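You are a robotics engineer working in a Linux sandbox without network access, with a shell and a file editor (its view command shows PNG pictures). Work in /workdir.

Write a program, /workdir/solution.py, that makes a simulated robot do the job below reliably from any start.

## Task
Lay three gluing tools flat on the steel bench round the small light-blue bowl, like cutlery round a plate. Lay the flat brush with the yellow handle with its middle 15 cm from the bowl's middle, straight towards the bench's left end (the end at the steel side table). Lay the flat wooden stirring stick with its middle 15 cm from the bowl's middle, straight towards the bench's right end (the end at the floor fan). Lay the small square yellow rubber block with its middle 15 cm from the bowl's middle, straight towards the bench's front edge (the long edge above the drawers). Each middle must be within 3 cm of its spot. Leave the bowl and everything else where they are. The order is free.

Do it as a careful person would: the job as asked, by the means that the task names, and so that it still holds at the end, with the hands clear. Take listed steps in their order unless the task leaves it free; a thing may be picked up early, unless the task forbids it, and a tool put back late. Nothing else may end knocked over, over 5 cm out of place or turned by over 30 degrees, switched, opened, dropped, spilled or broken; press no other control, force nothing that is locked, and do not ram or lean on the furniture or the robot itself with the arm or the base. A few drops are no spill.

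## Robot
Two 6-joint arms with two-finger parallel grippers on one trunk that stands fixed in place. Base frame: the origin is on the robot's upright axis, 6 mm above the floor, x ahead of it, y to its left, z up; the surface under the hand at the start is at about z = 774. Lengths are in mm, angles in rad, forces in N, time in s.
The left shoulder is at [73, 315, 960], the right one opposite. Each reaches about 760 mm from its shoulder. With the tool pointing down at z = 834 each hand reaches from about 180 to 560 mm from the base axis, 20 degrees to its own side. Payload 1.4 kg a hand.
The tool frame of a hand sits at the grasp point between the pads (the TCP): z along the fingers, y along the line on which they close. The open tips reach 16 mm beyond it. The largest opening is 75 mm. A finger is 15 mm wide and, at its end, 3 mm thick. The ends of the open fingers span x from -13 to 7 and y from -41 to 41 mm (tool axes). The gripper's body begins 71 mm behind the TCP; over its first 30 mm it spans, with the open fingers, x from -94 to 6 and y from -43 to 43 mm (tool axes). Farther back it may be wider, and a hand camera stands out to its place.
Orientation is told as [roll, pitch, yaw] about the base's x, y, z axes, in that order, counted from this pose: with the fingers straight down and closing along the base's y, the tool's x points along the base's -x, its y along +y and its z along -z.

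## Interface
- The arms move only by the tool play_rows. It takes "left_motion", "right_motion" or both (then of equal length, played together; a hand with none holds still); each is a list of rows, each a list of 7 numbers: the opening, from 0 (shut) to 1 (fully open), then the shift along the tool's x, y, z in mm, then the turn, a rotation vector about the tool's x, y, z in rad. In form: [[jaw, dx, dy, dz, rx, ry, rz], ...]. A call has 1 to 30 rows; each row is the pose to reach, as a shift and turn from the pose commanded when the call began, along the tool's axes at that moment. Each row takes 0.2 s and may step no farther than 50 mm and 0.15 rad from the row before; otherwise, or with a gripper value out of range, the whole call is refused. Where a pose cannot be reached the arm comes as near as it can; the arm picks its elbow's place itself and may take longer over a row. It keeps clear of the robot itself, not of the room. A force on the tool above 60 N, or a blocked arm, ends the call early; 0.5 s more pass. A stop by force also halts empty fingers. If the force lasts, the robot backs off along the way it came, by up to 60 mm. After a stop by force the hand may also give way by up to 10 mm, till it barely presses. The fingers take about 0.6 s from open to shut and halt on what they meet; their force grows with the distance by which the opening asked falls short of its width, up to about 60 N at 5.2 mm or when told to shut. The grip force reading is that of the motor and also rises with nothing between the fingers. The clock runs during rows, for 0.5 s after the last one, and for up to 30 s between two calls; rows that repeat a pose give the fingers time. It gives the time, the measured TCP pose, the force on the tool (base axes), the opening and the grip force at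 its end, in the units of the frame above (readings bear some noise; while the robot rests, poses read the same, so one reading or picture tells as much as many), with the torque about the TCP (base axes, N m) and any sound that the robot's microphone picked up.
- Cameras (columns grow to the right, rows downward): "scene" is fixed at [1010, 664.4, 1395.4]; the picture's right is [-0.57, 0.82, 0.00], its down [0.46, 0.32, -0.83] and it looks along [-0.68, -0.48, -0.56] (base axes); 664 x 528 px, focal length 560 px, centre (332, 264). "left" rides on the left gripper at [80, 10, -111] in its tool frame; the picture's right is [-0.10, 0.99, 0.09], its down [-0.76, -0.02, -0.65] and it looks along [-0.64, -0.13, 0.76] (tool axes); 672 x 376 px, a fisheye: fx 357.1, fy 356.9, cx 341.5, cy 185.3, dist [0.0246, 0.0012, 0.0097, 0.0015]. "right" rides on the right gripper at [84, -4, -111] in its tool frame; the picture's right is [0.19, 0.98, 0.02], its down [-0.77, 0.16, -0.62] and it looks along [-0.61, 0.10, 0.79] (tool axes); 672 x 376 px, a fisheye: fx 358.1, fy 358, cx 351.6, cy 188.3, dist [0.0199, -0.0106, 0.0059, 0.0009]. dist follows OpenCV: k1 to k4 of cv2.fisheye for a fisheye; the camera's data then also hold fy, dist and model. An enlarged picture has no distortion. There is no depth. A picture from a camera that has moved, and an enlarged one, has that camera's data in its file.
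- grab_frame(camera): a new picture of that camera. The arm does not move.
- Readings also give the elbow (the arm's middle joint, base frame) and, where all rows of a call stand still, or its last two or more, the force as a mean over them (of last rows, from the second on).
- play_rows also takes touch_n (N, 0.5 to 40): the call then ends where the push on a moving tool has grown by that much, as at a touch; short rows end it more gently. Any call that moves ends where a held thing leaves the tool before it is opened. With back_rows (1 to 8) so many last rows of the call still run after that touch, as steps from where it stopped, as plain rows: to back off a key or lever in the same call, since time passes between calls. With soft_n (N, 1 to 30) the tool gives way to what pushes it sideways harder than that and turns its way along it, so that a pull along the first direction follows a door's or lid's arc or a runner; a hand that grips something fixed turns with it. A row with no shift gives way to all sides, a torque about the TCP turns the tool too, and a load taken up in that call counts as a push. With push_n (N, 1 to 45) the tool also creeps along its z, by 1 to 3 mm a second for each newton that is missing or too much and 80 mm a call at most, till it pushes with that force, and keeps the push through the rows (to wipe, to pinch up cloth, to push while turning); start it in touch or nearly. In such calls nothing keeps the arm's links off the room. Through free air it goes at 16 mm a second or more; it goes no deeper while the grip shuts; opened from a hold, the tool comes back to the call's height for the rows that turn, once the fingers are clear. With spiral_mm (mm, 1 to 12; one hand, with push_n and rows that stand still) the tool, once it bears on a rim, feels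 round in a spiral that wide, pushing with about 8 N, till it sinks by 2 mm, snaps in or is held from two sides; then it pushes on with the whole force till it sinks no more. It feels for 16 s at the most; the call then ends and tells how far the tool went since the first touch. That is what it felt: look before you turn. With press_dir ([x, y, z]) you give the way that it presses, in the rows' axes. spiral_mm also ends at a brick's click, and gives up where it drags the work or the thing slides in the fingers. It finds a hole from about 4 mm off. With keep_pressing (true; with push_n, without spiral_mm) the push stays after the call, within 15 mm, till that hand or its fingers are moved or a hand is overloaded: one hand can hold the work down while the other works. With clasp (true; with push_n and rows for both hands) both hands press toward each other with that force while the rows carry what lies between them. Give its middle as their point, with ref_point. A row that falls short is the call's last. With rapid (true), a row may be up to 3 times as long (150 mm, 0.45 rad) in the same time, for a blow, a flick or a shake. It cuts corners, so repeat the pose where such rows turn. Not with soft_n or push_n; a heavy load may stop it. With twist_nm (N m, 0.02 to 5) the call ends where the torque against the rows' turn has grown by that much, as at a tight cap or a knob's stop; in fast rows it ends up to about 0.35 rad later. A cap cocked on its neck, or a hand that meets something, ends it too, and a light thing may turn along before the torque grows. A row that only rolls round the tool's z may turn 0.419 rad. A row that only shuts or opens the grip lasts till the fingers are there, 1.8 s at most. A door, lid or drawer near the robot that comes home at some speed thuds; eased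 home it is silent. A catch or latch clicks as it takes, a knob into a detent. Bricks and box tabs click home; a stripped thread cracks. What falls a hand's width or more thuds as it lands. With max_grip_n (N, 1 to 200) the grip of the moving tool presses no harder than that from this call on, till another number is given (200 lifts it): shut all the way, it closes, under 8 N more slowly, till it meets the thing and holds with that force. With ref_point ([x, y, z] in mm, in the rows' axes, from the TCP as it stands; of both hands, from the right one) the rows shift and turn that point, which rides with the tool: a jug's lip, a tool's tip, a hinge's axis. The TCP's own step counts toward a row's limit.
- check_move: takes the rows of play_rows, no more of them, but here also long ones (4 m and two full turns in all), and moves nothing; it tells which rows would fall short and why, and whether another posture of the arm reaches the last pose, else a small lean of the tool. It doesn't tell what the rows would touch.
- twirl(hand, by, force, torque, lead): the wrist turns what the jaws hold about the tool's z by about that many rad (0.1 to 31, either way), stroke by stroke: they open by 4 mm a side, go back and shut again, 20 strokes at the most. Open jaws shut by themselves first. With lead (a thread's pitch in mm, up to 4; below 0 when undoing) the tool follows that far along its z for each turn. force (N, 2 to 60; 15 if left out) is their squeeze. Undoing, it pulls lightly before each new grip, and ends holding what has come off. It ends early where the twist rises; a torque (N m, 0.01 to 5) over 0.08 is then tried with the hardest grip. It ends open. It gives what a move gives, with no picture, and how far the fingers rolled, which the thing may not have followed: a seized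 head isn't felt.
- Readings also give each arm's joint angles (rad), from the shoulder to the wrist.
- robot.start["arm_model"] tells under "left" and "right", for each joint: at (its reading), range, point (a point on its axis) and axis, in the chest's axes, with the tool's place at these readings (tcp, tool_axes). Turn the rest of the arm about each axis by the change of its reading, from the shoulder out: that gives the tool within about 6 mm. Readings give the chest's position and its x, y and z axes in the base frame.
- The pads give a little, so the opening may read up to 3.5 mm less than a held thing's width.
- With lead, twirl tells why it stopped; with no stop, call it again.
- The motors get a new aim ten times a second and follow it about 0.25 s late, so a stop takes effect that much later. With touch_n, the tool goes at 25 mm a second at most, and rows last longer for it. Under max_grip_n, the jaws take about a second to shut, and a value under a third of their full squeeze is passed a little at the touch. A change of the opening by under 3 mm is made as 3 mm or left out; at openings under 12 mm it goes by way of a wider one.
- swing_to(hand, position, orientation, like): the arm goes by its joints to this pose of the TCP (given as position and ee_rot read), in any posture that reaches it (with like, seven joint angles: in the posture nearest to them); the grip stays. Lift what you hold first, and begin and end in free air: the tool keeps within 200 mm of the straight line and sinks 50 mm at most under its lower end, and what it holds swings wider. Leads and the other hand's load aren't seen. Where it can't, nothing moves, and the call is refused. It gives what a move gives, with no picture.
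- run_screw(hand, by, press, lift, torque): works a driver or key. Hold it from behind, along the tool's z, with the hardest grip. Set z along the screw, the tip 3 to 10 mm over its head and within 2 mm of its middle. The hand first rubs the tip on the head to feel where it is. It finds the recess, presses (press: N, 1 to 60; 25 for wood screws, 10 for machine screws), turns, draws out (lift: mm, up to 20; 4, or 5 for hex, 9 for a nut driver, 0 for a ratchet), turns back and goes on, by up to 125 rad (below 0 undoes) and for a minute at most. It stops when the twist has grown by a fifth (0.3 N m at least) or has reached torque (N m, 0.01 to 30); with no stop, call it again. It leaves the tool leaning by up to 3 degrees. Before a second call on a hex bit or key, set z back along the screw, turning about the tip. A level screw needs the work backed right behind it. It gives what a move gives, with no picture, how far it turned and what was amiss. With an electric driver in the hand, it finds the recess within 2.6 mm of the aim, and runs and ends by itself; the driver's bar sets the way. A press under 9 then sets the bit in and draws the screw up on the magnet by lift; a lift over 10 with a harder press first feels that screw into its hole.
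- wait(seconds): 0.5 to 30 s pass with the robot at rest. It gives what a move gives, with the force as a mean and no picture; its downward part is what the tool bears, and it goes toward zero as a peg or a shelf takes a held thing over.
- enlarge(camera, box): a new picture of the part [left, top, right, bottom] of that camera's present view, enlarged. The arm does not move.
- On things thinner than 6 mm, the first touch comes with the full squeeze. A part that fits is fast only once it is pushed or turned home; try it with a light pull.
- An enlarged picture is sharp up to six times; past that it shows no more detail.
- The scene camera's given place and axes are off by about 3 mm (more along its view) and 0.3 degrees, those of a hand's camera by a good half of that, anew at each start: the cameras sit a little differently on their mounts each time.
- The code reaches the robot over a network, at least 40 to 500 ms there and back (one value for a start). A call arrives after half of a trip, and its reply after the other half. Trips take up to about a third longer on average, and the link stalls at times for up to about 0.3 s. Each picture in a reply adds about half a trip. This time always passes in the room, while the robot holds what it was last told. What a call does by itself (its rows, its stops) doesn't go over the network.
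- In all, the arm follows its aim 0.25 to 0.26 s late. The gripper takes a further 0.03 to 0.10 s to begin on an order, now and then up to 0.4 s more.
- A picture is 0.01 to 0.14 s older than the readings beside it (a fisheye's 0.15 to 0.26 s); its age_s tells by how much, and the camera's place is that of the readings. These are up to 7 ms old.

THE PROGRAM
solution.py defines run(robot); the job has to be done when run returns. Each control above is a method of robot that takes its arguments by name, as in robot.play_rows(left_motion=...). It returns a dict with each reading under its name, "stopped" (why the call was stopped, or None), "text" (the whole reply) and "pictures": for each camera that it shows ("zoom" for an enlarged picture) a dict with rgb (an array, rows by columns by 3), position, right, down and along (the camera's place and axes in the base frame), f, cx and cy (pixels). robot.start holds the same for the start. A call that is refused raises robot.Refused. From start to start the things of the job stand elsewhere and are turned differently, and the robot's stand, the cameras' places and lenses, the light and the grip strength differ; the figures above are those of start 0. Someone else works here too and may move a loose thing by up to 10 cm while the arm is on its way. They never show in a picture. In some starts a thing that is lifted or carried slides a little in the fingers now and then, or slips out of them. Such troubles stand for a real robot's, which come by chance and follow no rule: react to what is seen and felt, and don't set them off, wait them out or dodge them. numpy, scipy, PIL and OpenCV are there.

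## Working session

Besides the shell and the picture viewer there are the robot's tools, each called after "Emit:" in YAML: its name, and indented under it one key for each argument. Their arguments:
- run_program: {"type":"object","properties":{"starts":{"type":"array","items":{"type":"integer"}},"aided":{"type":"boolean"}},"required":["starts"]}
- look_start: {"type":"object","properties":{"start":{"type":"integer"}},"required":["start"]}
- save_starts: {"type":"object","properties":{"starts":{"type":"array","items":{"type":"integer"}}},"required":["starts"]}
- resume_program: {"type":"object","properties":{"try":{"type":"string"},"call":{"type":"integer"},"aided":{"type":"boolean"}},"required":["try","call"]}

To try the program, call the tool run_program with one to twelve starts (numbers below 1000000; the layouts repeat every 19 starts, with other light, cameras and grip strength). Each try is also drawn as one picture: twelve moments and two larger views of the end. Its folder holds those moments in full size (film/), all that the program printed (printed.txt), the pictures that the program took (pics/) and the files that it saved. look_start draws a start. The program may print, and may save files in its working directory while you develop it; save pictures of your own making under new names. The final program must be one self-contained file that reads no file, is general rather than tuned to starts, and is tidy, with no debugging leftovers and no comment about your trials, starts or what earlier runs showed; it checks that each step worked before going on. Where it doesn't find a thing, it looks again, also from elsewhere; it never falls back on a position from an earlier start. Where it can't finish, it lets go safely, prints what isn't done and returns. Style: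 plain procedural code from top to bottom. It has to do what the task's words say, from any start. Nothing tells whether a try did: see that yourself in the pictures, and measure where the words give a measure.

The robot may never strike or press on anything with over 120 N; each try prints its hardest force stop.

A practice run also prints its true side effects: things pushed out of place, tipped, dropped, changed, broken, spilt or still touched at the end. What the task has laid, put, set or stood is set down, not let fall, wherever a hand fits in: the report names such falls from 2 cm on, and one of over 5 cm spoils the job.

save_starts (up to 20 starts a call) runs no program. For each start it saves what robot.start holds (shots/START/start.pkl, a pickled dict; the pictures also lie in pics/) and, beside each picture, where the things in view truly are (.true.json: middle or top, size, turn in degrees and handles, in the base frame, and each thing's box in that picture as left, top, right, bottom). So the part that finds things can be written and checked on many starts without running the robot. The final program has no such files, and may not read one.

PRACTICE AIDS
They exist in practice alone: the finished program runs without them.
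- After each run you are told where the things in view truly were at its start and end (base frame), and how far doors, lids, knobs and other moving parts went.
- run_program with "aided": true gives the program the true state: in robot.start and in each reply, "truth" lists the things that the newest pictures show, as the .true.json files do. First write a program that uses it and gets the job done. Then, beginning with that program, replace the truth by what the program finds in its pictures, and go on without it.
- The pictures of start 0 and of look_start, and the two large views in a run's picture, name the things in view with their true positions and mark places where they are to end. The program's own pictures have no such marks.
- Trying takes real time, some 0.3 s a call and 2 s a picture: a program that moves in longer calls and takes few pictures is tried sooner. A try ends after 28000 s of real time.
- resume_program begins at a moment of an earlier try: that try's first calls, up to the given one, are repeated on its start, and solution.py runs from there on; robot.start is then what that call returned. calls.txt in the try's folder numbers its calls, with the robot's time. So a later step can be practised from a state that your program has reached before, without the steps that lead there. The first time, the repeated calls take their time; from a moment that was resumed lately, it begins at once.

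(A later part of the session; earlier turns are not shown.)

Emit:
run_program:
  starts: [98,99,100,104,105,106,107,108,111,112,113,97]

```text
start 98: the program ran to its end; ended at 139 s after 92 calls; force stops 0; side effects: none; picture: runs/012_start98/film.png
truly, at the start (base frame, mm): glue brush middle [550.0, 401.0, 785.0], turned 23.0 degrees; gluing bench middle [826.0, -147.0, 389.0], turned -88.0 degrees; stirring stick middle [390.0, -116.0, 783.0], turned -34.0 degrees; crepe rubber block middle [437.0, 257.0, 791.0], turned 119.0 degrees; small blue bowl middle [588.0, 104.0, 804.0], turned -88.0 degrees; open upper on the side table middle [445.0, 728.0, 799.0]
truly, at the end (base frame, mm): glue brush middle [587.0, 267.0, 785.0], turned 3.0 degrees; gluing bench middle [826.0, -147.0, 389.0], turned -88.0 degrees; stirring stick middle [588.0, -50.0, 783.0], turned -10.0 degrees; crepe rubber block middle [439.0, 104.0, 791.0], turned 90.0 degrees; small blue bowl middle [588.0, 104.0, 804.0], turned -88.0 degrees; blue foam offcut middle [614.0, -432.0, 781.0]; top drawer middle [440.0, -496.0, 648.0], slid to 0.0 (shut 0.0, open 360.0); screw cap middle [730.0, -325.0, 982.0], turned -59.0 degrees; bottle of glue middle [730.0, -325.0, 883.0], turned -59.0 degrees
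truly, parts that move: top drawer slides from 0 (shut) to 360 (open) mm: 0 at the start, 0 to 0 on the way, 0 at the end
Done: the block lies 5 mm from its spot.
Done: the brush lies 10 mm from its spot.
Done: the stick lies 6 mm from its spot.

start 99: the program ran to its end; ended at 182 s after 131 calls; force stops 0; side effects: none; picture: runs/012_start99/film.png
truly, at the start (base frame, mm): glue brush middle [341.0, 479.0, 782.0], turned -5.0 degrees; gluing bench middle [767.0, -116.0, 386.0], turned -86.0 degrees; stirring stick middle [367.0, -288.0, 780.0], turned -30.0 degrees; crepe rubber block middle [270.0, 231.0, 788.0], turned 110.0 degrees; small blue bowl middle [536.0, 66.0, 801.0], turned -86.0 degrees; pink glue basin middle [740.0, 376.0, 833.0], turned -86.0 degrees
truly, at the end (base frame, mm): glue brush middle [533.0, 220.0, 782.0], turned 8.0 degrees; gluing bench middle [767.0, -116.0, 386.0], turned -86.0 degrees; stirring stick middle [551.0, -87.0, 780.0], turned 5.0 degrees; crepe rubber block middle [382.0, 68.0, 788.0], turned -171.0 degrees; small blue bowl middle [536.0, 66.0, 801.0], turned -86.0 degrees; blue foam offcut middle [565.0, -407.0, 778.0]; screw cap middle [695.0, -284.0, 979.0], turned 27.0 degrees; bottle of glue middle [695.0, -284.0, 880.0], turned 27.0 degrees; top drawer middle [393.0, -477.0, 645.0], slid to 0.0 (shut 0.0, open 360.0)
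truly, parts that move: top drawer slides from 0 (shut) to 360 (open) mm: 0 at the start, 0 to 0 on the way, 0 at the end; middle drawer slides from 0 (shut) to 360 (open) mm: 0 at the start, 0 to 0 on the way, 0 at the end
Done: the block lies 13 mm from its spot.
Done: the brush lies 4 mm from its spot.
Done: the stick lies 4 mm from its spot.

start 100: the program ran to its end; ended at 144 s after 103 calls; force stops 0; side effects: none; picture: runs/012_start100/film.png
truly, at the start (base frame, mm): glue brush middle [374.0, 413.0, 781.0], turned 34.0 degrees; gluing bench middle [843.0, -81.0, 385.0], turned -84.0 degrees; stirring stick middle [477.0, -294.0, 779.0], turned -16.0 degrees; crepe rubber block middle [314.0, 135.0, 788.0], turned -9.0 degrees; small blue bowl middle [542.0, 71.0, 800.0], turned -84.0 degrees
truly, at the end (base frame, mm): glue brush middle [535.0, 215.0, 781.0], turned 4.0 degrees; gluing bench middle [843.0, -81.0, 385.0], turned -84.0 degrees; stirring stick middle [565.0, -67.0, 779.0], turned 2.0 degrees; crepe rubber block middle [394.0, 69.0, 788.0], turned -87.0 degrees; small blue bowl middle [542.0, 71.0, 800.0], turned -84.0 degrees; screw cap middle [729.0, -294.0, 979.0], turned -65.0 degrees; blue foam offcut middle [653.0, -380.0, 777.0]
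truly, parts that move: top drawer slides from 0 (shut) to 360 (open) mm: 0 at the start, 0 to 0 on the way, 0 at the end; middle drawer slides from 0 (shut) to 360 (open) mm: 0 at the start, 0 to 0 on the way, 0 at the end
Done: the block lies 13 mm from its spot.
Done: the brush lies 5 mm from its spot.
Done: the stick lies 10 mm from its spot.

start 104: the program ran to its end; ended at 151 s after 113 calls; force stops 0; side effects: none; picture: runs/012_start104/film.png
truly, at the start (base frame, mm): glue brush middle [205.0, 700.0, 788.0], turned 73.0 degrees; gluing bench middle [860.0, 606.0, 392.0], turned -41.0 degrees; stirring stick middle [584.0, 362.0, 786.0], turned 24.0 degrees; crepe rubber block middle [264.0, 623.0, 795.0], turned 85.0 degrees; open upper on the side table middle [-42.0, 916.0, 803.0]
truly, at the end (base frame, mm): glue brush middle [381.0, 728.0, 788.0], turned 50.0 degrees; gluing bench middle [860.0, 606.0, 392.0], turned -41.0 degrees; stirring stick middle [619.0, 526.0, 786.0], turned 50.0 degrees; crepe rubber block middle [395.0, 511.0, 795.0], turned 50.0 degrees; small blue bowl middle [496.0, 626.0, 808.0], turned -41.0 degrees
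truly, parts that move: top drawer slides from 0 (shut) to 360 (open) mm: 0 at the start, 0 to 0 on the way, 0 at the end
Done: the block lies 3 mm from its spot.
Done: the brush lies 2 mm from its spot.
Done: the stick lies 6 mm from its spot.

start 105: the program ran to its end; ended at 167 s after 127 calls; force stops 0; side effects: none; picture: runs/012_start105/film.png
truly, at the start (base frame, mm): glue brush middle [537.0, 370.0, 777.0], turned -2.0 degrees; gluing bench middle [826.0, -205.0, 381.0], turned -89.0 degrees; stirring stick middle [474.0, -310.0, 775.0], turned -38.0 degrees; crepe rubber block middle [332.0, 309.0, 783.0], turned 81.0 degrees; open upper on the side table middle [467.0, 679.0, 791.0]; small blue bowl middle [554.0, 91.0, 796.0], turned -89.0 degrees
truly, at the end (base frame, mm): glue brush middle [560.0, 248.0, 777.0], turned 1.0 degrees; gluing bench middle [826.0, -205.0, 381.0], turned -89.0 degrees; stirring stick middle [555.0, -48.0, 775.0], turned -2.0 degrees; crepe rubber block middle [402.0, 94.0, 783.0], turned 93.0 degrees; small blue bowl middle [554.0, 91.0, 796.0], turned -89.0 degrees; screw cap middle [721.0, -338.0, 974.0], turned -19.0 degrees; open upper on the side table middle [467.0, 679.0, 791.0]
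truly, parts that move: top drawer slides from 0 (shut) to 360 (open) mm: 0 at the start, 0 to 0 on the way, 0 at the end; middle drawer slides from 0 (shut) to 360 (open) mm: 0 at the start, 0 to 0 on the way, 0 at the end
Done: the block lies 4 mm from its spot.
Done: the brush lies 6 mm from its spot.
Done: the stick lies 11 mm from its spot.

start 106: the program ran to its end; ended at 120 s after 97 calls; force stops 0; side effects: none; picture: runs/012_start106/film.png
truly, at the start (base frame, mm): glue brush middle [431.0, 264.0, 795.0], turned 15.0 degrees; gluing bench middle [813.0, -151.0, 399.0], turned -85.0 degrees; stirring stick middle [492.0, -165.0, 793.0], turned 2.0 degrees; crepe rubber block middle [291.0, 218.0, 802.0], turned 131.0 degrees; small blue bowl middle [568.0, 101.0, 815.0], turned -85.0 degrees
truly, at the end (base frame, mm): glue brush middle [563.0, 246.0, 795.0], turned 7.0 degrees; gluing bench middle [813.0, -151.0, 399.0], turned -85.0 degrees; stirring stick middle [590.0, -47.0, 793.0], turned 5.0 degrees; crepe rubber block middle [426.0, 86.0, 802.0], turned 96.0 degrees; small blue bowl middle [568.0, 101.0, 815.0], turned -85.0 degrees; blue foam offcut middle [616.0, -446.0, 791.0]; screw cap middle [737.0, -295.0, 993.0], turned -77.0 degrees; open upper on the side table middle [388.0, 703.0, 810.0]
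truly, parts that move: top drawer slides from 0 (shut) to 360 (open) mm: 0 at the start, 0 to 0 on the way, 0 at the end
Done: the block lies 7 mm from its spot.
Done: the brush lies 7 mm from its spot.
Done: the stick lies 9 mm from its spot.

start 107: the program ran to its end; ended at 470 s after 435 calls; force stops 0; side effects: none; picture: runs/012_start107/film.png
truly, at the start (base frame, mm): glue brush middle [598.0, 325.0, 783.0], turned -4.0 degrees; gluing bench middle [795.0, -318.0, 387.0], turned -96.0 degrees; stirring stick middle [411.0, -275.0, 781.0], turned -20.0 degrees; crepe rubber block middle [344.0, 120.0, 789.0], turned 145.0 degrees; open upper on the side table middle [540.0, 602.0, 797.0]; small blue bowl middle [606.0, -24.0, 802.0], turned -96.0 degrees
truly, at the end (base frame, mm): glue brush middle [719.0, 118.0, 783.0], turned -7.0 degrees; gluing bench middle [795.0, -318.0, 387.0], turned -96.0 degrees; stirring stick middle [595.0, -166.0, 781.0], turned -8.0 degrees; crepe rubber block middle [456.0, -6.0, 789.0], turned 176.0 degrees; screw cap middle [670.0, -485.0, 980.0], turned -53.0 degrees; blue foam offcut middle [546.0, -570.0, 779.0]; bottle of glue middle [670.0, -485.0, 881.0], turned -53.0 degrees; open upper on the side table middle [540.0, 602.0, 797.0]; small blue bowl middle [606.0, -24.0, 802.0], turned -96.0 degrees
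truly, parts that move: top drawer slides from 0 (shut) to 360 (open) mm: 0 at the start, 0 to 0 on the way, 0 at the end
The brush didn't come between the fingers.
The brush didn't come between the fingers.
The brush didn't come between the fingers.
The brush didn't come between the fingers.
The brush didn't come between the fingers.
Done: the block lies 3 mm from its spot.
Not done: the brush lies 34 mm from its spot.
Done: the stick lies 5 mm from its spot.

start 108: the program ran to its end; ended at 113 s after 100 calls; force stops 0; side effects: none; picture: runs/012_start108/film.png
truly, at the start (base frame, mm): glue brush middle [376.0, 127.0, 778.0], turned 17.0 degrees; gluing bench middle [768.0, -259.0, 382.0], turned -93.0 degrees; stirring stick middle [420.0, -370.0, 776.0], turned -18.0 degrees; crepe rubber block middle [331.0, 20.0, 784.0], turned -54.0 degrees; small blue bowl middle [527.0, -69.0, 797.0], turned -93.0 degrees; screw cap middle [638.0, -454.0, 975.0], turned 21.0 degrees; bottle of glue middle [638.0, -454.0, 876.0], turned 21.0 degrees; blue foam offcut middle [533.0, -524.0, 774.0]
truly, at the end (base frame, mm): glue brush middle [545.0, 83.0, 778.0], turned -3.0 degrees; gluing bench middle [768.0, -259.0, 382.0], turned -93.0 degrees; stirring stick middle [523.0, -216.0, 776.0], turned -3.0 degrees; crepe rubber block middle [372.0, -55.0, 784.0], turned -92.0 degrees; small blue bowl middle [527.0, -69.0, 797.0], turned -93.0 degrees; screw cap middle [638.0, -454.0, 975.0], turned 21.0 degrees; bottle of glue middle [638.0, -454.0, 876.0], turned 21.0 degrees; blue foam offcut middle [533.0, -524.0, 774.0]
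Done: the block lies 6 mm from its spot.
Done: the brush lies 7 mm from its spot.
Done: the stick lies 5 mm from its spot.

start 111: the program ran to its end; ended at 150 s after 103 calls; force stops 0; side effects: none; picture: runs/012_start111/film.png
truly, at the start (base frame, mm): glue brush middle [435.0, 228.0, 781.0], turned 7.0 degrees; gluing bench middle [745.0, -321.0, 385.0], turned -96.0 degrees; stirring stick middle [403.0, -343.0, 779.0], turned -34.0 degrees; crepe rubber block middle [343.0, 72.0, 788.0], turned 129.0 degrees; small blue bowl middle [494.0, -45.0, 800.0], turned -96.0 degrees; open upper on the side table middle [489.0, 598.0, 796.0]; screw cap middle [610.0, -549.0, 979.0], turned -25.0 degrees; blue foam offcut middle [496.0, -574.0, 777.0]
truly, at the end (base frame, mm): glue brush middle [517.0, 109.0, 781.0], turned -6.0 degrees; gluing bench middle [745.0, -321.0, 385.0], turned -96.0 degrees; stirring stick middle [478.0, -199.0, 779.0], turned -6.0 degrees; crepe rubber block middle [342.0, -22.0, 788.0], turned 173.0 degrees; small blue bowl middle [494.0, -45.0, 800.0], turned -96.0 degrees
truly, parts that move: top drawer slides from 0 (shut) to 360 (open) mm: 0 at the start, 0 to 0 on the way, 0 at the end
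Done: the block lies 8 mm from its spot.
Done: the brush lies 4 mm from its spot.
Done: the stick lies 5 mm from its spot.

start 112: the program ran to its end; ended at 133 s after 94 calls; force stops 0; side effects: none; picture: runs/012_start112/film.png
truly, at the start (base frame, mm): glue brush middle [535.0, 266.0, 780.0], turned 4.0 degrees; gluing bench middle [787.0, -294.0, 384.0], turned -93.0 degrees; stirring stick middle [450.0, -206.0, 778.0], turned -23.0 degrees; crepe rubber block middle [342.0, 54.0, 787.0], turned 180.0 degrees; small blue bowl middle [571.0, -49.0, 799.0], turned -93.0 degrees; open upper on the side table middle [488.0, 613.0, 795.0]
truly, at the end (base frame, mm): glue brush middle [585.0, 94.0, 780.0], turned -6.0 degrees; gluing bench middle [787.0, -294.0, 384.0], turned -93.0 degrees; stirring stick middle [567.0, -201.0, 778.0], turned -5.0 degrees; crepe rubber block middle [418.0, -37.0, 787.0], turned 84.0 degrees; small blue bowl middle [571.0, -49.0, 799.0], turned -93.0 degrees; screw cap middle [663.0, -461.0, 978.0], turned -55.0 degrees
truly, parts that move: top drawer slides from 0 (shut) to 360 (open) mm: 0 at the start, 0 to 0 on the way, 0 at the end
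Done: the block lies 7 mm from its spot.
Done: the brush lies 5 mm from its spot.
Done: the stick lies 5 mm from its spot.

start 113: the program ran to its end; ended at 185 s after 153 calls; force stops 0; side effects: none; picture: runs/012_start113/film.png
truly, at the start (base frame, mm): glue brush middle [419.0, 341.0, 780.0], turned 28.0 degrees; gluing bench middle [848.0, -184.0, 384.0], turned -86.0 degrees; stirring stick middle [428.0, -162.0, 778.0], turned -5.0 degrees; crepe rubber block middle [367.0, 131.0, 787.0], turned 27.0 degrees; open upper on the side table middle [440.0, 679.0, 795.0]; small blue bowl middle [570.0, 94.0, 799.0], turned -86.0 degrees
truly, at the end (base frame, mm): glue brush middle [565.0, 243.0, 780.0], turned 4.0 degrees; gluing bench middle [848.0, -184.0, 384.0], turned -86.0 degrees; stirring stick middle [579.0, -51.0, 778.0], turned 5.0 degrees; crepe rubber block middle [415.0, 82.0, 787.0], turned 94.0 degrees; small blue bowl middle [570.0, 94.0, 799.0], turned -86.0 degrees; open upper on the side table middle [440.0, 679.0, 795.0]
truly, parts that move: top drawer slides from 0 (shut) to 360 (open) mm: 0 at the start, 0 to 0 on the way, 0 at the end
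The brush didn't get to its spot in the fingers.
The brush didn't get to its spot in the fingers.
Done: the block lies 7 mm from its spot.
Done: the brush lies 3 mm from its spot.
Done: the stick lies 4 mm from its spot.

start 97: the program ran to its end; ended at 115 s after 94 calls; force stops 0; side effects: none; picture: runs/012_start97/film.png
truly, at the start (base frame, mm): glue brush middle [304.0, 336.0, 779.0], turned 10.0 degrees; gluing bench middle [816.0, -60.0, 383.0], turned -83.0 degrees; stirring stick middle [385.0, -264.0, 777.0], turned 3.0 degrees; crepe rubber block middle [392.0, 278.0, 786.0], turned 89.0 degrees; small blue bowl middle [540.0, 168.0, 798.0], turned -83.0 degrees
truly, at the end (base frame, mm): glue brush middle [528.0, 317.0, 779.0], turned 9.0 degrees; gluing bench middle [816.0, -60.0, 383.0], turned -83.0 degrees; stirring stick middle [557.0, 27.0, 777.0], turned 7.0 degrees; crepe rubber block middle [393.0, 154.0, 786.0], turned 96.0 degrees; small blue bowl middle [540.0, 168.0, 798.0], turned -83.0 degrees; open upper on the side table middle [364.0, 781.0, 794.0]
truly, parts that move: top drawer slides from 0 (shut) to 360 (open) mm: 0 at the start, 0 to 0 on the way, 0 at the end; middle drawer slides from 0 (shut) to 360 (open) mm: 0 at the start, 0 to 0 on the way, 0 at the end
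Done: the block lies 5 mm from its spot.
Done: the brush lies 0 mm from its spot.
Done: the stick lies 8 mm from its spot.
```

View /workdir/runs/012_start107/film.png

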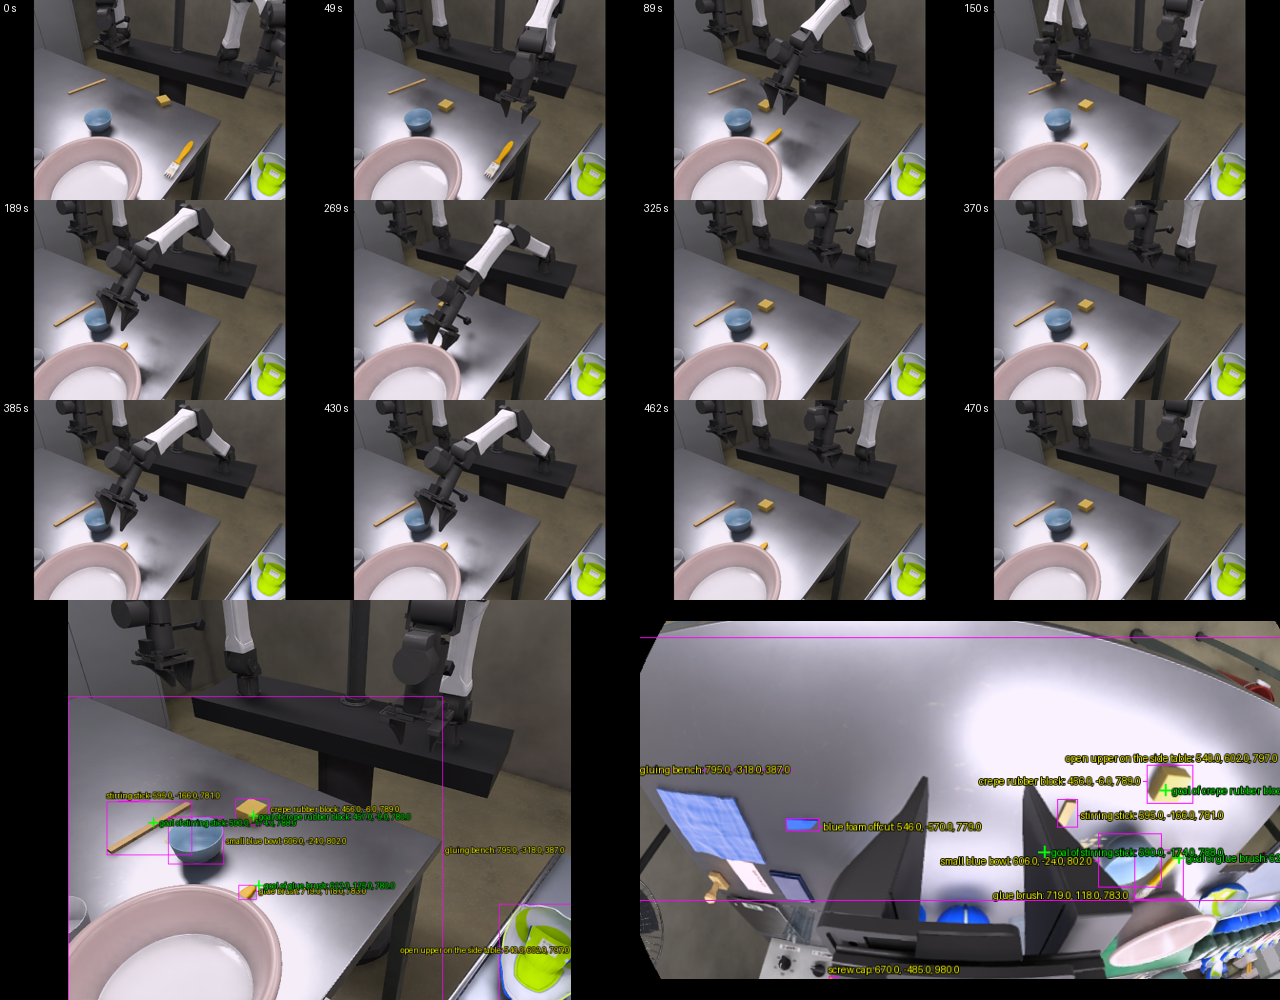

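```bash
cd /workdir; grep -v "^       " runs/012_start107/debug.txt | cut -c1-250 | awk '/sight/{ if ($3<0.8) next } {print}' | head -130; ls runs/012_start107/pics | head -50
```

```text
   bowl 0.9659156230013612 [609.41 -25.19 780.     0.46] 0.7039650644269323
   survey scene bowl [609.41 -25.19 780.     0.46]
   edge -6.099999999999999 293.63329540550126 572.0059045092203
   match block 0.854 [347.78 119.27 780.     0.93] [ 0.35  0.18 -0.17] 0.854
   survey scene block None
   match brush 0.926 [596.33 323.74 780.     6.23] [ 0.24  0.3  -0.93] False
   survey scene brush [596.33 323.74 780.     6.23]
   match stick 0.956 [ 413.84 -279.7   780.      2.8 ] [ 0.22  0.15 -0.13] False
   survey scene stick [ 413.84 -279.7   780.      2.8 ]
   match block 0.969 [345.08 116.46 780.     0.98] [0.67 0.59 0.12] 0.872
   survey scene block [345.08 116.46 780.     0.98]
STATE 780 {'bowl': [609.41, -25.19, 780.0, 0.46], 'brush': [596.33, 323.74, 780.0, 6.23], 'stick': [413.84, -279.7, 780.0, 2.8], 'block': [345.08, 116.46, 780.0, 0.98]} {'block': 170.5, 'brush': 201.9, 'stick': 208.2} []
   check {'name': 'block', 'hand': 'left', 'turn': 4.71, 'lean': 0.31, 'grip': 0, 'end': array([460.26,  -9.25, 780.  ,  -4.82]), 'cost': 1.83} every row is in reach
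   bowl 0.962372157311182 [609.21 -25.49 780.     0.82] 0.8225251838968051
   sight block 0.969 [ 3.8  -1.67 -8.18 -0.04  0.01] [ 0.6   0.48 -0.12]
   sight block 0.904 [ 3.9  -3.47 -9.45 -0.04  0.01] [ 0.42  0.3  -0.3 ]
   sight block 0.96 [ 3.71  1.02 -5.21 -0.04  0.01] [ 0.58  0.46 -0.13]
   aim [1.11 1.15 0.04]
   sight block 0.925 [ 1.7   0.93 -4.34  0.05  0.06] [ 0.51  0.4  -0.18]
   sight block 0.856 [ 1.21  4.55 -3.31  0.08  0.04] [ 0.52  0.39 -0.24]
   sight block 0.9 [ 0.62  0.85 -5.15  0.02  0.02] [ 0.39  0.26 -0.23]
   aim [6.63 3.89 0.05]
   bowl 0.9602918906713087 [609.22 -25.38 780.     0.82] 0.8222073706463082
   bowl 0.9618104126774534 [608.22 -26.63 778.76   0.74] 0.8228015261479096
   survey scene bowl [608.22 -26.63 778.76   0.74]
   match block 0.946 [456.97 -10.22 778.76   1.51] [ 0.56  0.44 -0.19] 0.861
   survey scene block [456.97 -10.22 778.76   1.51]
   survey scene brush [592.56 323.24 778.76   6.23]
   survey scene stick [ 410.22 -281.57  778.76    2.8 ]
STATE 778.7633527768907 {'bowl': [608.22, -26.63, 778.76, 0.74], 'brush': [592.56, 323.24, 778.76, 6.23], 'stick': [410.22, -281.57, 778.76, 2.8], 'block': [456.97, -10.22, 778.76, 1.51]} {'block': 2.2, 'brush': 203.2, 'stick': 210.6} []
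   check {'name': 'brush', 'hand': 'left', 'turn': 0, 'lean': 0.42, 'grip': -45, 'end': array([624.16, 122.52, 778.76,  -0.11]), 'cost': 2.14} every row is in reach
   bowl 0.9589441313449728 [608.27 -26.72 778.76   0.75] 0.8354894192331409
   sight brush 0.959 [ 7.13  2.24 -9.37 -0.03 -0.04] [ 0.17  0.1  -0.67]
   sight brush 0.867 [13.24  2.24 -9.69 -0.04 -0.09] [ 0.14  0.09 -0.61]
   sight brush 0.909 [11.86  2.08 -9.32 -0.04 -0.08] [ 0.14  0.08 -0.64]
   aim [6.03 1.36 0.04]
   sight brush 0.916 [-2.69 -1.1  -4.51 -0.   -0.06] [ 0.26  0.05 -0.84]
   sight brush 0.927 [-2.08 -1.31 -5.35 -0.   -0.04] [ 0.26  0.06 -0.83]
   sight brush 0.919 [-2.58 -1.5  -5.77 -0.   -0.02] [ 0.26  0.06 -0.82]
   aim [2.93 1.54 0.01]
   bowl 0.9575930367676239 [608.23 -26.52 778.76   0.76] 0.8303367670150931
   bowl 0.9509300552435817 [607.81 -27.12 778.12   0.48] 0.8186613218371602
   survey scene bowl [607.81 -27.12 778.12   0.48]
   survey scene block [455.96 -11.   778.12   1.5 ]
   match brush 0.716 [549.73 127.76 778.12   3.03] [ 0.22  0.17 -0.99] False
   match brush 0.689 [622.73 121.32 778.12   6.2 ] [ 0.19  0.15 -1.03] False
   match brush 0.716 [553.73 128.03 778.12   3.04] [ 0.19  0.15 -1.03] False
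   match brush 0.703 [626.93 119.55 778.12   6.18] [ 0.21  0.17 -0.99] False
   survey scene brush None
   survey scene stick [ 410.03 -282.77  778.12    2.79]
   match brush 0.723 [551.41 126.4  778.12   3.07] [ 0.19  0.15 -1.03] False
   survey scene brush [551.41 126.4  778.12   3.07]
STATE 778.1237648989032 {'bowl': [607.81, -27.12, 778.12, 0.48], 'brush': [551.41, 126.4, 778.12, 3.07], 'stick': [410.03, -282.77, 778.12, 2.79], 'block': [455.96, -11.0, 778.12, 1.5]} {'block': 2.7, 'brush': 72.5, 'stick': 210.7} []
   check {'name': 'brush', 'hand': 'left', 'turn': 3.14, 'lean': 0.72, 'grip': -45, 'end': array([623.75, 122.03, 778.12,  -3.25]), 'cost': 15.14} every row is in reach
   bowl 0.9495921949426741 [607.77 -27.36 778.12   0.9 ] 0.8300906355709605
   sight brush 0.861 [ 1.77 -4.79  1.92 -0.05 -0.05] [ 0.62  0.42 -0.75]
   aim [4.34 8.37 0.06]
   aim [26.26  0.35  0.01]
   sight brush 0.82 [17.34 -1.03 -0.03  0.03 -0.03] [ 0.72  0.52 -0.77]
   aim [17.63  2.52  0.03]
   aim [23.91  4.86  0.02]
   aim [5.84 0.22 0.  ]
   bowl 0.9450432864975848 [607.87 -27.78 778.12   0.71] 0.7933109275834579
   bowl 0.9594141522263278 [608.22 -26.58 778.76   1.08] 0.8189592100514183
   survey scene bowl [608.22 -26.58 778.76   1.08]
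   survey scene block [456.43 -10.06 778.76   1.5 ]
   survey scene brush None
   survey scene stick [ 411.69 -282.45  778.76    2.8 ]
   survey scene brush None
   survey scene brush None
   bowl 0.7013390819577022 [561.85  -1.75 778.76   2.62] 0.9209033280921579
   match brush 0.558 [ 343.54 -205.59  778.76    2.94] [ 0.39  0.29 -0.03] False
   match brush 0.395 [451.7   47.07 778.76   0.68] [ 0.34  0.22 -0.29] False
   match brush 0.339 [398.7   -1.27 778.76   3.94] [ 0.35  0.23 -0.29] False
   match brush 0.333 [ 395.44 -220.83  778.76    6.04] [ 0.31  0.19 -0.11] False
   survey left brush None
   survey scene brush None
   bowl 0 None 0
   match brush 0.829 [632.   111.07 778.76   3.11] [ 0.07 -0.09 -0.83] False
   survey right brush [632.   111.07 778.76   3.11]
STATE 778.7633527768907 {'bowl': [608.22, -26.58, 778.76, 1.08], 'brush': [632.0, 111.07, 778.76, 3.11], 'stick': [411.69, -282.45, 778.76, 2.8], 'block': [456.43, -10.06, 778.76, 1.5]} {'block': 2.7, 'brush': 13.9, 'stick': 209.8} []
   check {'name': 'stick', 'hand': 'right', 'turn': 3.14, 'lean': 0.31, 'grip': 45, 'end': array([ 592.28, -175.73,  778.76,   -3.25]), 'cost': 2.0} every row is in reach
   bowl 0.9587247803452363 [608.22 -26.37 778.76   0.39] 0.7135736205536206
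   sight stick 0.981 [ 3.67 -5.44  2.08  0.03  0.02] [ 0.52  0.37 -0.03]
   aim [3.25 6.46 0.03]
   sight stick 0.98 [ 0.39 -1.71  2.17  0.01  0.02] [ 0.55  0.4  -0.02]
   aim [0.24 3.56 0.01]
   sight stick 0.976 [-0.01 -1.32  0.51 -0.    0.01] [0.66 0.52 0.13]
   aim [2.65 1.04 0.01]
   bowl 0.9607750371408746 [608.34 -26.39 778.76   1.07] 0.7637849859376226
   bowl 0.9623121413328916 [608.36 -26.34 778.6    0.52] 0.6904278850560792
   survey scene bowl [608.36 -26.34 778.6    0.52]
   survey scene block [455.99 -10.32 778.6    1.51]
   survey scene brush None
   match stick 0.982 [ 596.78 -171.35  778.6     3.01] [ 0.14 -0.01 -0.37] False
   survey scene stick [ 596.78 -171.35  778.6     3.01]
   survey scene brush None
   survey scene brush None
   bowl 0.8839443903361159 [563.62   0.75 778.6    2.39] 0.9361807150853766
   match brush 0.552 [ 542.75 -118.41  778.6     6.19] [ 0.39  0.31 -0.04] False
   match brush 0.448 [473.2   37.7  778.6    0.89] [0.76 0.74 0.33] False
   match brush 0.403 [417.94 -30.63 778.6    4.72] [ 0.48  0.34 -0.2 ] False
   match brush 0.401 [ 484.71 -106.61  778.6     3.05] [ 0.28  0.17 -0.17] False
   match brush 0.321 [399.    -0.49 778.6    3.91] [ 0.4   0.28 -0.24] False
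   survey left brush None
   survey scene brush None
   bowl 0.8661306141236313 [583.63 -26.58 778.6    1.1 ] 0.7075663361783256
   match brush 0.852 [632.42 111.82 778.6    3.09] [ 0.13 -0.04 -0.78] False
   survey right brush [657.14 112.06 778.6    3.09]
STATE 778.598014694627 {'bowl': [608.36, -26.34, 778.6, 0.52], 'brush': [657.14, 112.06, 778.6, 3.09], 'stick': [596.78, -171.35, 778.6, 3.01], 'block': [455.99, -10.32, 778.6, 1.51]} {'block': 3.2, 'brush': 34.6, 'stick': 6.0} []
   check {'name': 'brush', 'hand': 'left', 'turn': 3.14, 'lean': 0.82, 'grip': -45, 'end': array([624.3 , 122.81, 778.6 ,  -3.25]), 'cost': 39.32} every row is in reach
   bowl 0.8405111684957071 [608.25 -24.89 778.6    0.75] 0.6773008070236661
   sight brush 0.857 [ 15.62 -10.74   0.19  -0.07  -0.01] [ 0.89  0.71 -0.91]
   sight brush 0.889 [ 16.16 -12.78  -8.    -0.06  -0.02] [ 0.84  0.7  -0.77]
   sight brush 0.917 [ 14.47 -13.09  -9.66  -0.05   0.  ] [ 0.85  0.7  -0.74]
   aim [14.46 15.43  0.05]
   aim [21.45  2.04  0.01]
   sight brush 0.818 [ 9.43 -1.04 -4.59  0.03 -0.03] [ 0.88  0.69 -0.9 ]
   aim [11.21  2.77  0.03]
   sight brush 0.847 [19.56  1.3  -2.17 -0.03 -0.08] [ 0.85  0.64 -0.8 ]
   sight brush 0.862 [ 15.28   2.1  -10.64  -0.04  -0.01] [ 0.86  0.69 -0.69]
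   sight brush 0.813 [ 16.37   2.1  -11.12  -0.05   0.02] [ 0.81  0.67 -0.69]
   aim [12.81  3.57  0.04]
   aim [27.89  1.64  0.01]
   aim [3.72 6.83 0.  ]
   sight brush 0.801 [25.19 -4.18 -4.54  0.04 -0.03] [ 0.96  0.8  -0.93]
   aim [24.36  7.01  0.05]
   aim [21.43  7.49  0.01]
   aim [2.67 0.95 0.03]
   bowl 0.9595198433867747 [608.15 -26.6  778.6    1.08] 0.8107478551703843
000_left.json
000_left.png
000_right.json
000_right.png
000_scene.json
000_scene.png
001_scene.json
001_scene.png
002_zoom.json
002_zoom.png
003_zoom.json
003_zoom.png
004_zoom.json
004_zoom.png
008_scene.json
008_scene.png
009_zoom.json
009_zoom.png
014_scene.json
014_scene.png
017_left.json
017_left.png
025_left.json
025_left.png
026_scene.json
026_scene.png
041_scene.json
041_scene.png
042_zoom.json
042_zoom.png
046_scene.json
046_scene.png
049_left.json
049_left.png
057_left.json
057_left.png
058_scene.json
058_scene.png
075_scene.json
075_scene.png
076_zoom.json
076_zoom.png
077_zoom.json
077_zoom.png
080_scene.json
080_scene.png
081_zoom.json
081_zoom.png
084_scene.json
084_scene.png
```

```bash
cd /workdir; cat > dev/stats.py <<'E'
import sys,glob,re,ast
for d in sorted(sum((glob.glob(f'/workdir/runs/{p}*') for p in sys.argv[1:]),[])):
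    try: L=open(d+'/debug.txt').read().split('\n')
    except: continue
    out=[];cur=None;m=[]
    for l in L:
        if l.startswith('   check') and 'every row' in l: cur=re.search(r"'name': '(\w+)', 'hand': '(\w)",l).groups(); slip=False; lean=re.search(r"'lean': ([\d.]+)",l).group(1)
        if 'left the tool' in l: slip=True
        if l.startswith('   match'):
            w=l.split(); m.append(f"{w[1][:2]}{float(w[2]):.2f}")
        if l.startswith('STATE') and cur:
            miss=ast.literal_eval(re.findall(r"\{[^{}]*\}",l)[1])
            out.append(f"{cur[0][:2]}/{cur[1]}{lean}:{miss.get(cur[0]):.0f}{'S' if slip else ''}")
    print(d.split('/')[-1],' '.join(out),'|',' '.join(m[:14]))
E
python3 dev/stats.py 011 012
```

```text
011_start1 bl/r0.59:9 br/l0.31:9 st/r0.31:318S bl/r0.31:3 st/r0.31:6 | bl0.96 br0.93 st0.96 bl0.95 br0.94 st0.98 bl0.95 st0.97
011_start14 bl/l0.66:3 br/l0.77:7 st/r0.66:6 | bl0.97 br0.94 st0.99 bl0.98 br0.93 st0.96
011_start15 bl/l0.0:5 br/l0.31:123S br/l0.31:4 st/r0.31:7 | bl0.97 br0.95 st0.96 bl0.96 st0.98 br0.94 br0.94 st0.97
011_start6 bl/r0.31:7 br/r0.42:6 st/r0.31:198S st/r0.31:134S st/r0.31:5 | bl0.98 br0.96 st0.99 bl0.97 br0.96 br0.96 st0.98 st0.98
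011_start7 bl/l0.31:10 br/l0.31:6 st/l0.77:11 | bl0.98 br0.95 st0.94 bl0.96 br0.96 st0.97
011_start8 bl/l0.59:4 br/l0.77:2 st/r0.72:1 | bl0.97 br0.96 st0.97 bl0.95 st0.97 br0.97 st0.97
012_start100 bl/r0.31:13 br/l0.31:5 st/r0.31:10 | bl0.97 br0.93 st0.98 bl0.97 br0.92 st0.98
012_start104 bl/l0.31:6 br/l0.31:3 st/l0.52:6 | bl0.96 br0.93 st0.94 bl0.89 bl0.59 bl0.89 bl0.60 bl0.91 bl0.59 bl0.96 br0.96 st0.98
012_start105 bl/l0.31:3 br/l0.31:7 st/r0.31:11 | bl0.96 br0.94 st0.98 bl0.94 st0.98 br0.92 st0.98
012_start106 bl/l0.16:6 br/l0.31:6 st/r0.42:9 | bl0.97 br0.95 st0.97 bl0.97 br0.95 st0.92
012_start107 bl/l0.31:2 br/l0.42:72 br/l0.72:14 st/r0.31:6 br/l0.82:36 br/l0.82:34 br/l0.82:35 br/l0.82:37 br/l0.82:34 | bl0.85 br0.93 st0.96 bl0.97 bl0.95 br0.72 br0.69 br0.72 br0.70 br0.72 br0.56 br0.40 br0.34 br0.33
012_start108 bl/r0.31:7 br/l0.31:7 st/r0.31:4 | bl0.97 br0.90 st0.99 bl0.96 br0.94 st0.99
012_start111 bl/l0.31:8 br/l0.31:7 st/r0.31:5 | bl0.96 br0.91 st0.99 bl0.96 br0.93 st0.98
012_start112 bl/r0.31:6 br/l0.31:5 st/r0.31:6 | bl0.94 br0.94 st0.95 bl0.97 br0.95 st0.92
012_start113 bl/l0.31:6 br/l0.31:178S br/l0.31:138S br/l0.31:4 st/r0.31:4 | bl0.96 br0.91 st0.98 bl0.96 st0.96 br0.90 br0.92 st0.98
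012_start97 bl/l0.31:4 br/l0.0:3 st/r0.52:8 | bl0.96 br0.90 st0.95 bl0.96 br0.92 st0.91
012_start98 bl/l0.31:7 br/l0.31:10 st/l0.59:6 | bl0.95 br0.93 st0.98 bl0.96 br0.97 st0.96
012_start99 bl/l0.31:13 br/l0.31:18 br/l0.31:5 st/r0.31:4 | bl0.94 br0.87 st0.98 bl0.96 br0.92 br0.92 st0.97
```

```bash
cd /workdir; cat runs/012_start107/pics/003_zoom.json; echo; cat runs/012_start107/pics/017_left.json | head -c 900; echo; cat dev/mont.py; f=""; for s in 97 98 99 100 104 105 106 108 111 112 113; do f="$f runs/012_start$s/pics/003_zoom.png"; done; python3 dev/mont.py /workdir/dev/m_brush.png 4 $f runs/012_start107/pics/076_zoom.png
```

```text
{"position": [1077.3, 513.6, 1391.5], "right": [-0.4942, 0.8694, 0.0], "down": [0.5051, 0.2871, -0.8139], "along": [-0.7075, -0.4022, -0.5811], "f": 2982.2, "cx": 15.7, "cy": -423.4, "age_s": 0.109}
{"position": [253.7, 187.9, 919.1], "right": [0.5928, 0.8041, -0.0463], "down": [0.4956, -0.3187, 0.808], "along": [0.6349, -0.5019, -0.5874], "f": 344.5, "cx": 339.4, "cy": 176.7, "fy": 344.4, "dist": [0.0272, -0.0174, 0.0079, 0.0016], "model": "fisheye", "age_s": 0.177}
import sys,cv2,numpy as np,os
out=sys.argv[1]; n=int(sys.argv[2]); fs=sys.argv[3:]
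ims=[]
for f in fs:
    im=cv2.imread(f); im=cv2.resize(im,(660,int(im.shape[0]*660/im.shape[1])),interpolation=cv2.INTER_AREA); cv2.putText(im,'/'.join(f.split('/')[1:2]+f.split('/')[-1:]),(5,20),0,0.6,(0,0,255),2); ims.append(im)
rows=[]
for k in range(0,len(ims),n):
    g=ims[k:k+n]; H=max(i.shape[0] for i in g)
    g=[np.pad(i,((0,H-i.shape[0]),(0,0),(0,0))) for i in g]
    while len(g)<n: g.append(g[0]*0)
    rows.append(np.hstack(g))
cv2.imwrite(out,np.vstack(rows))
```

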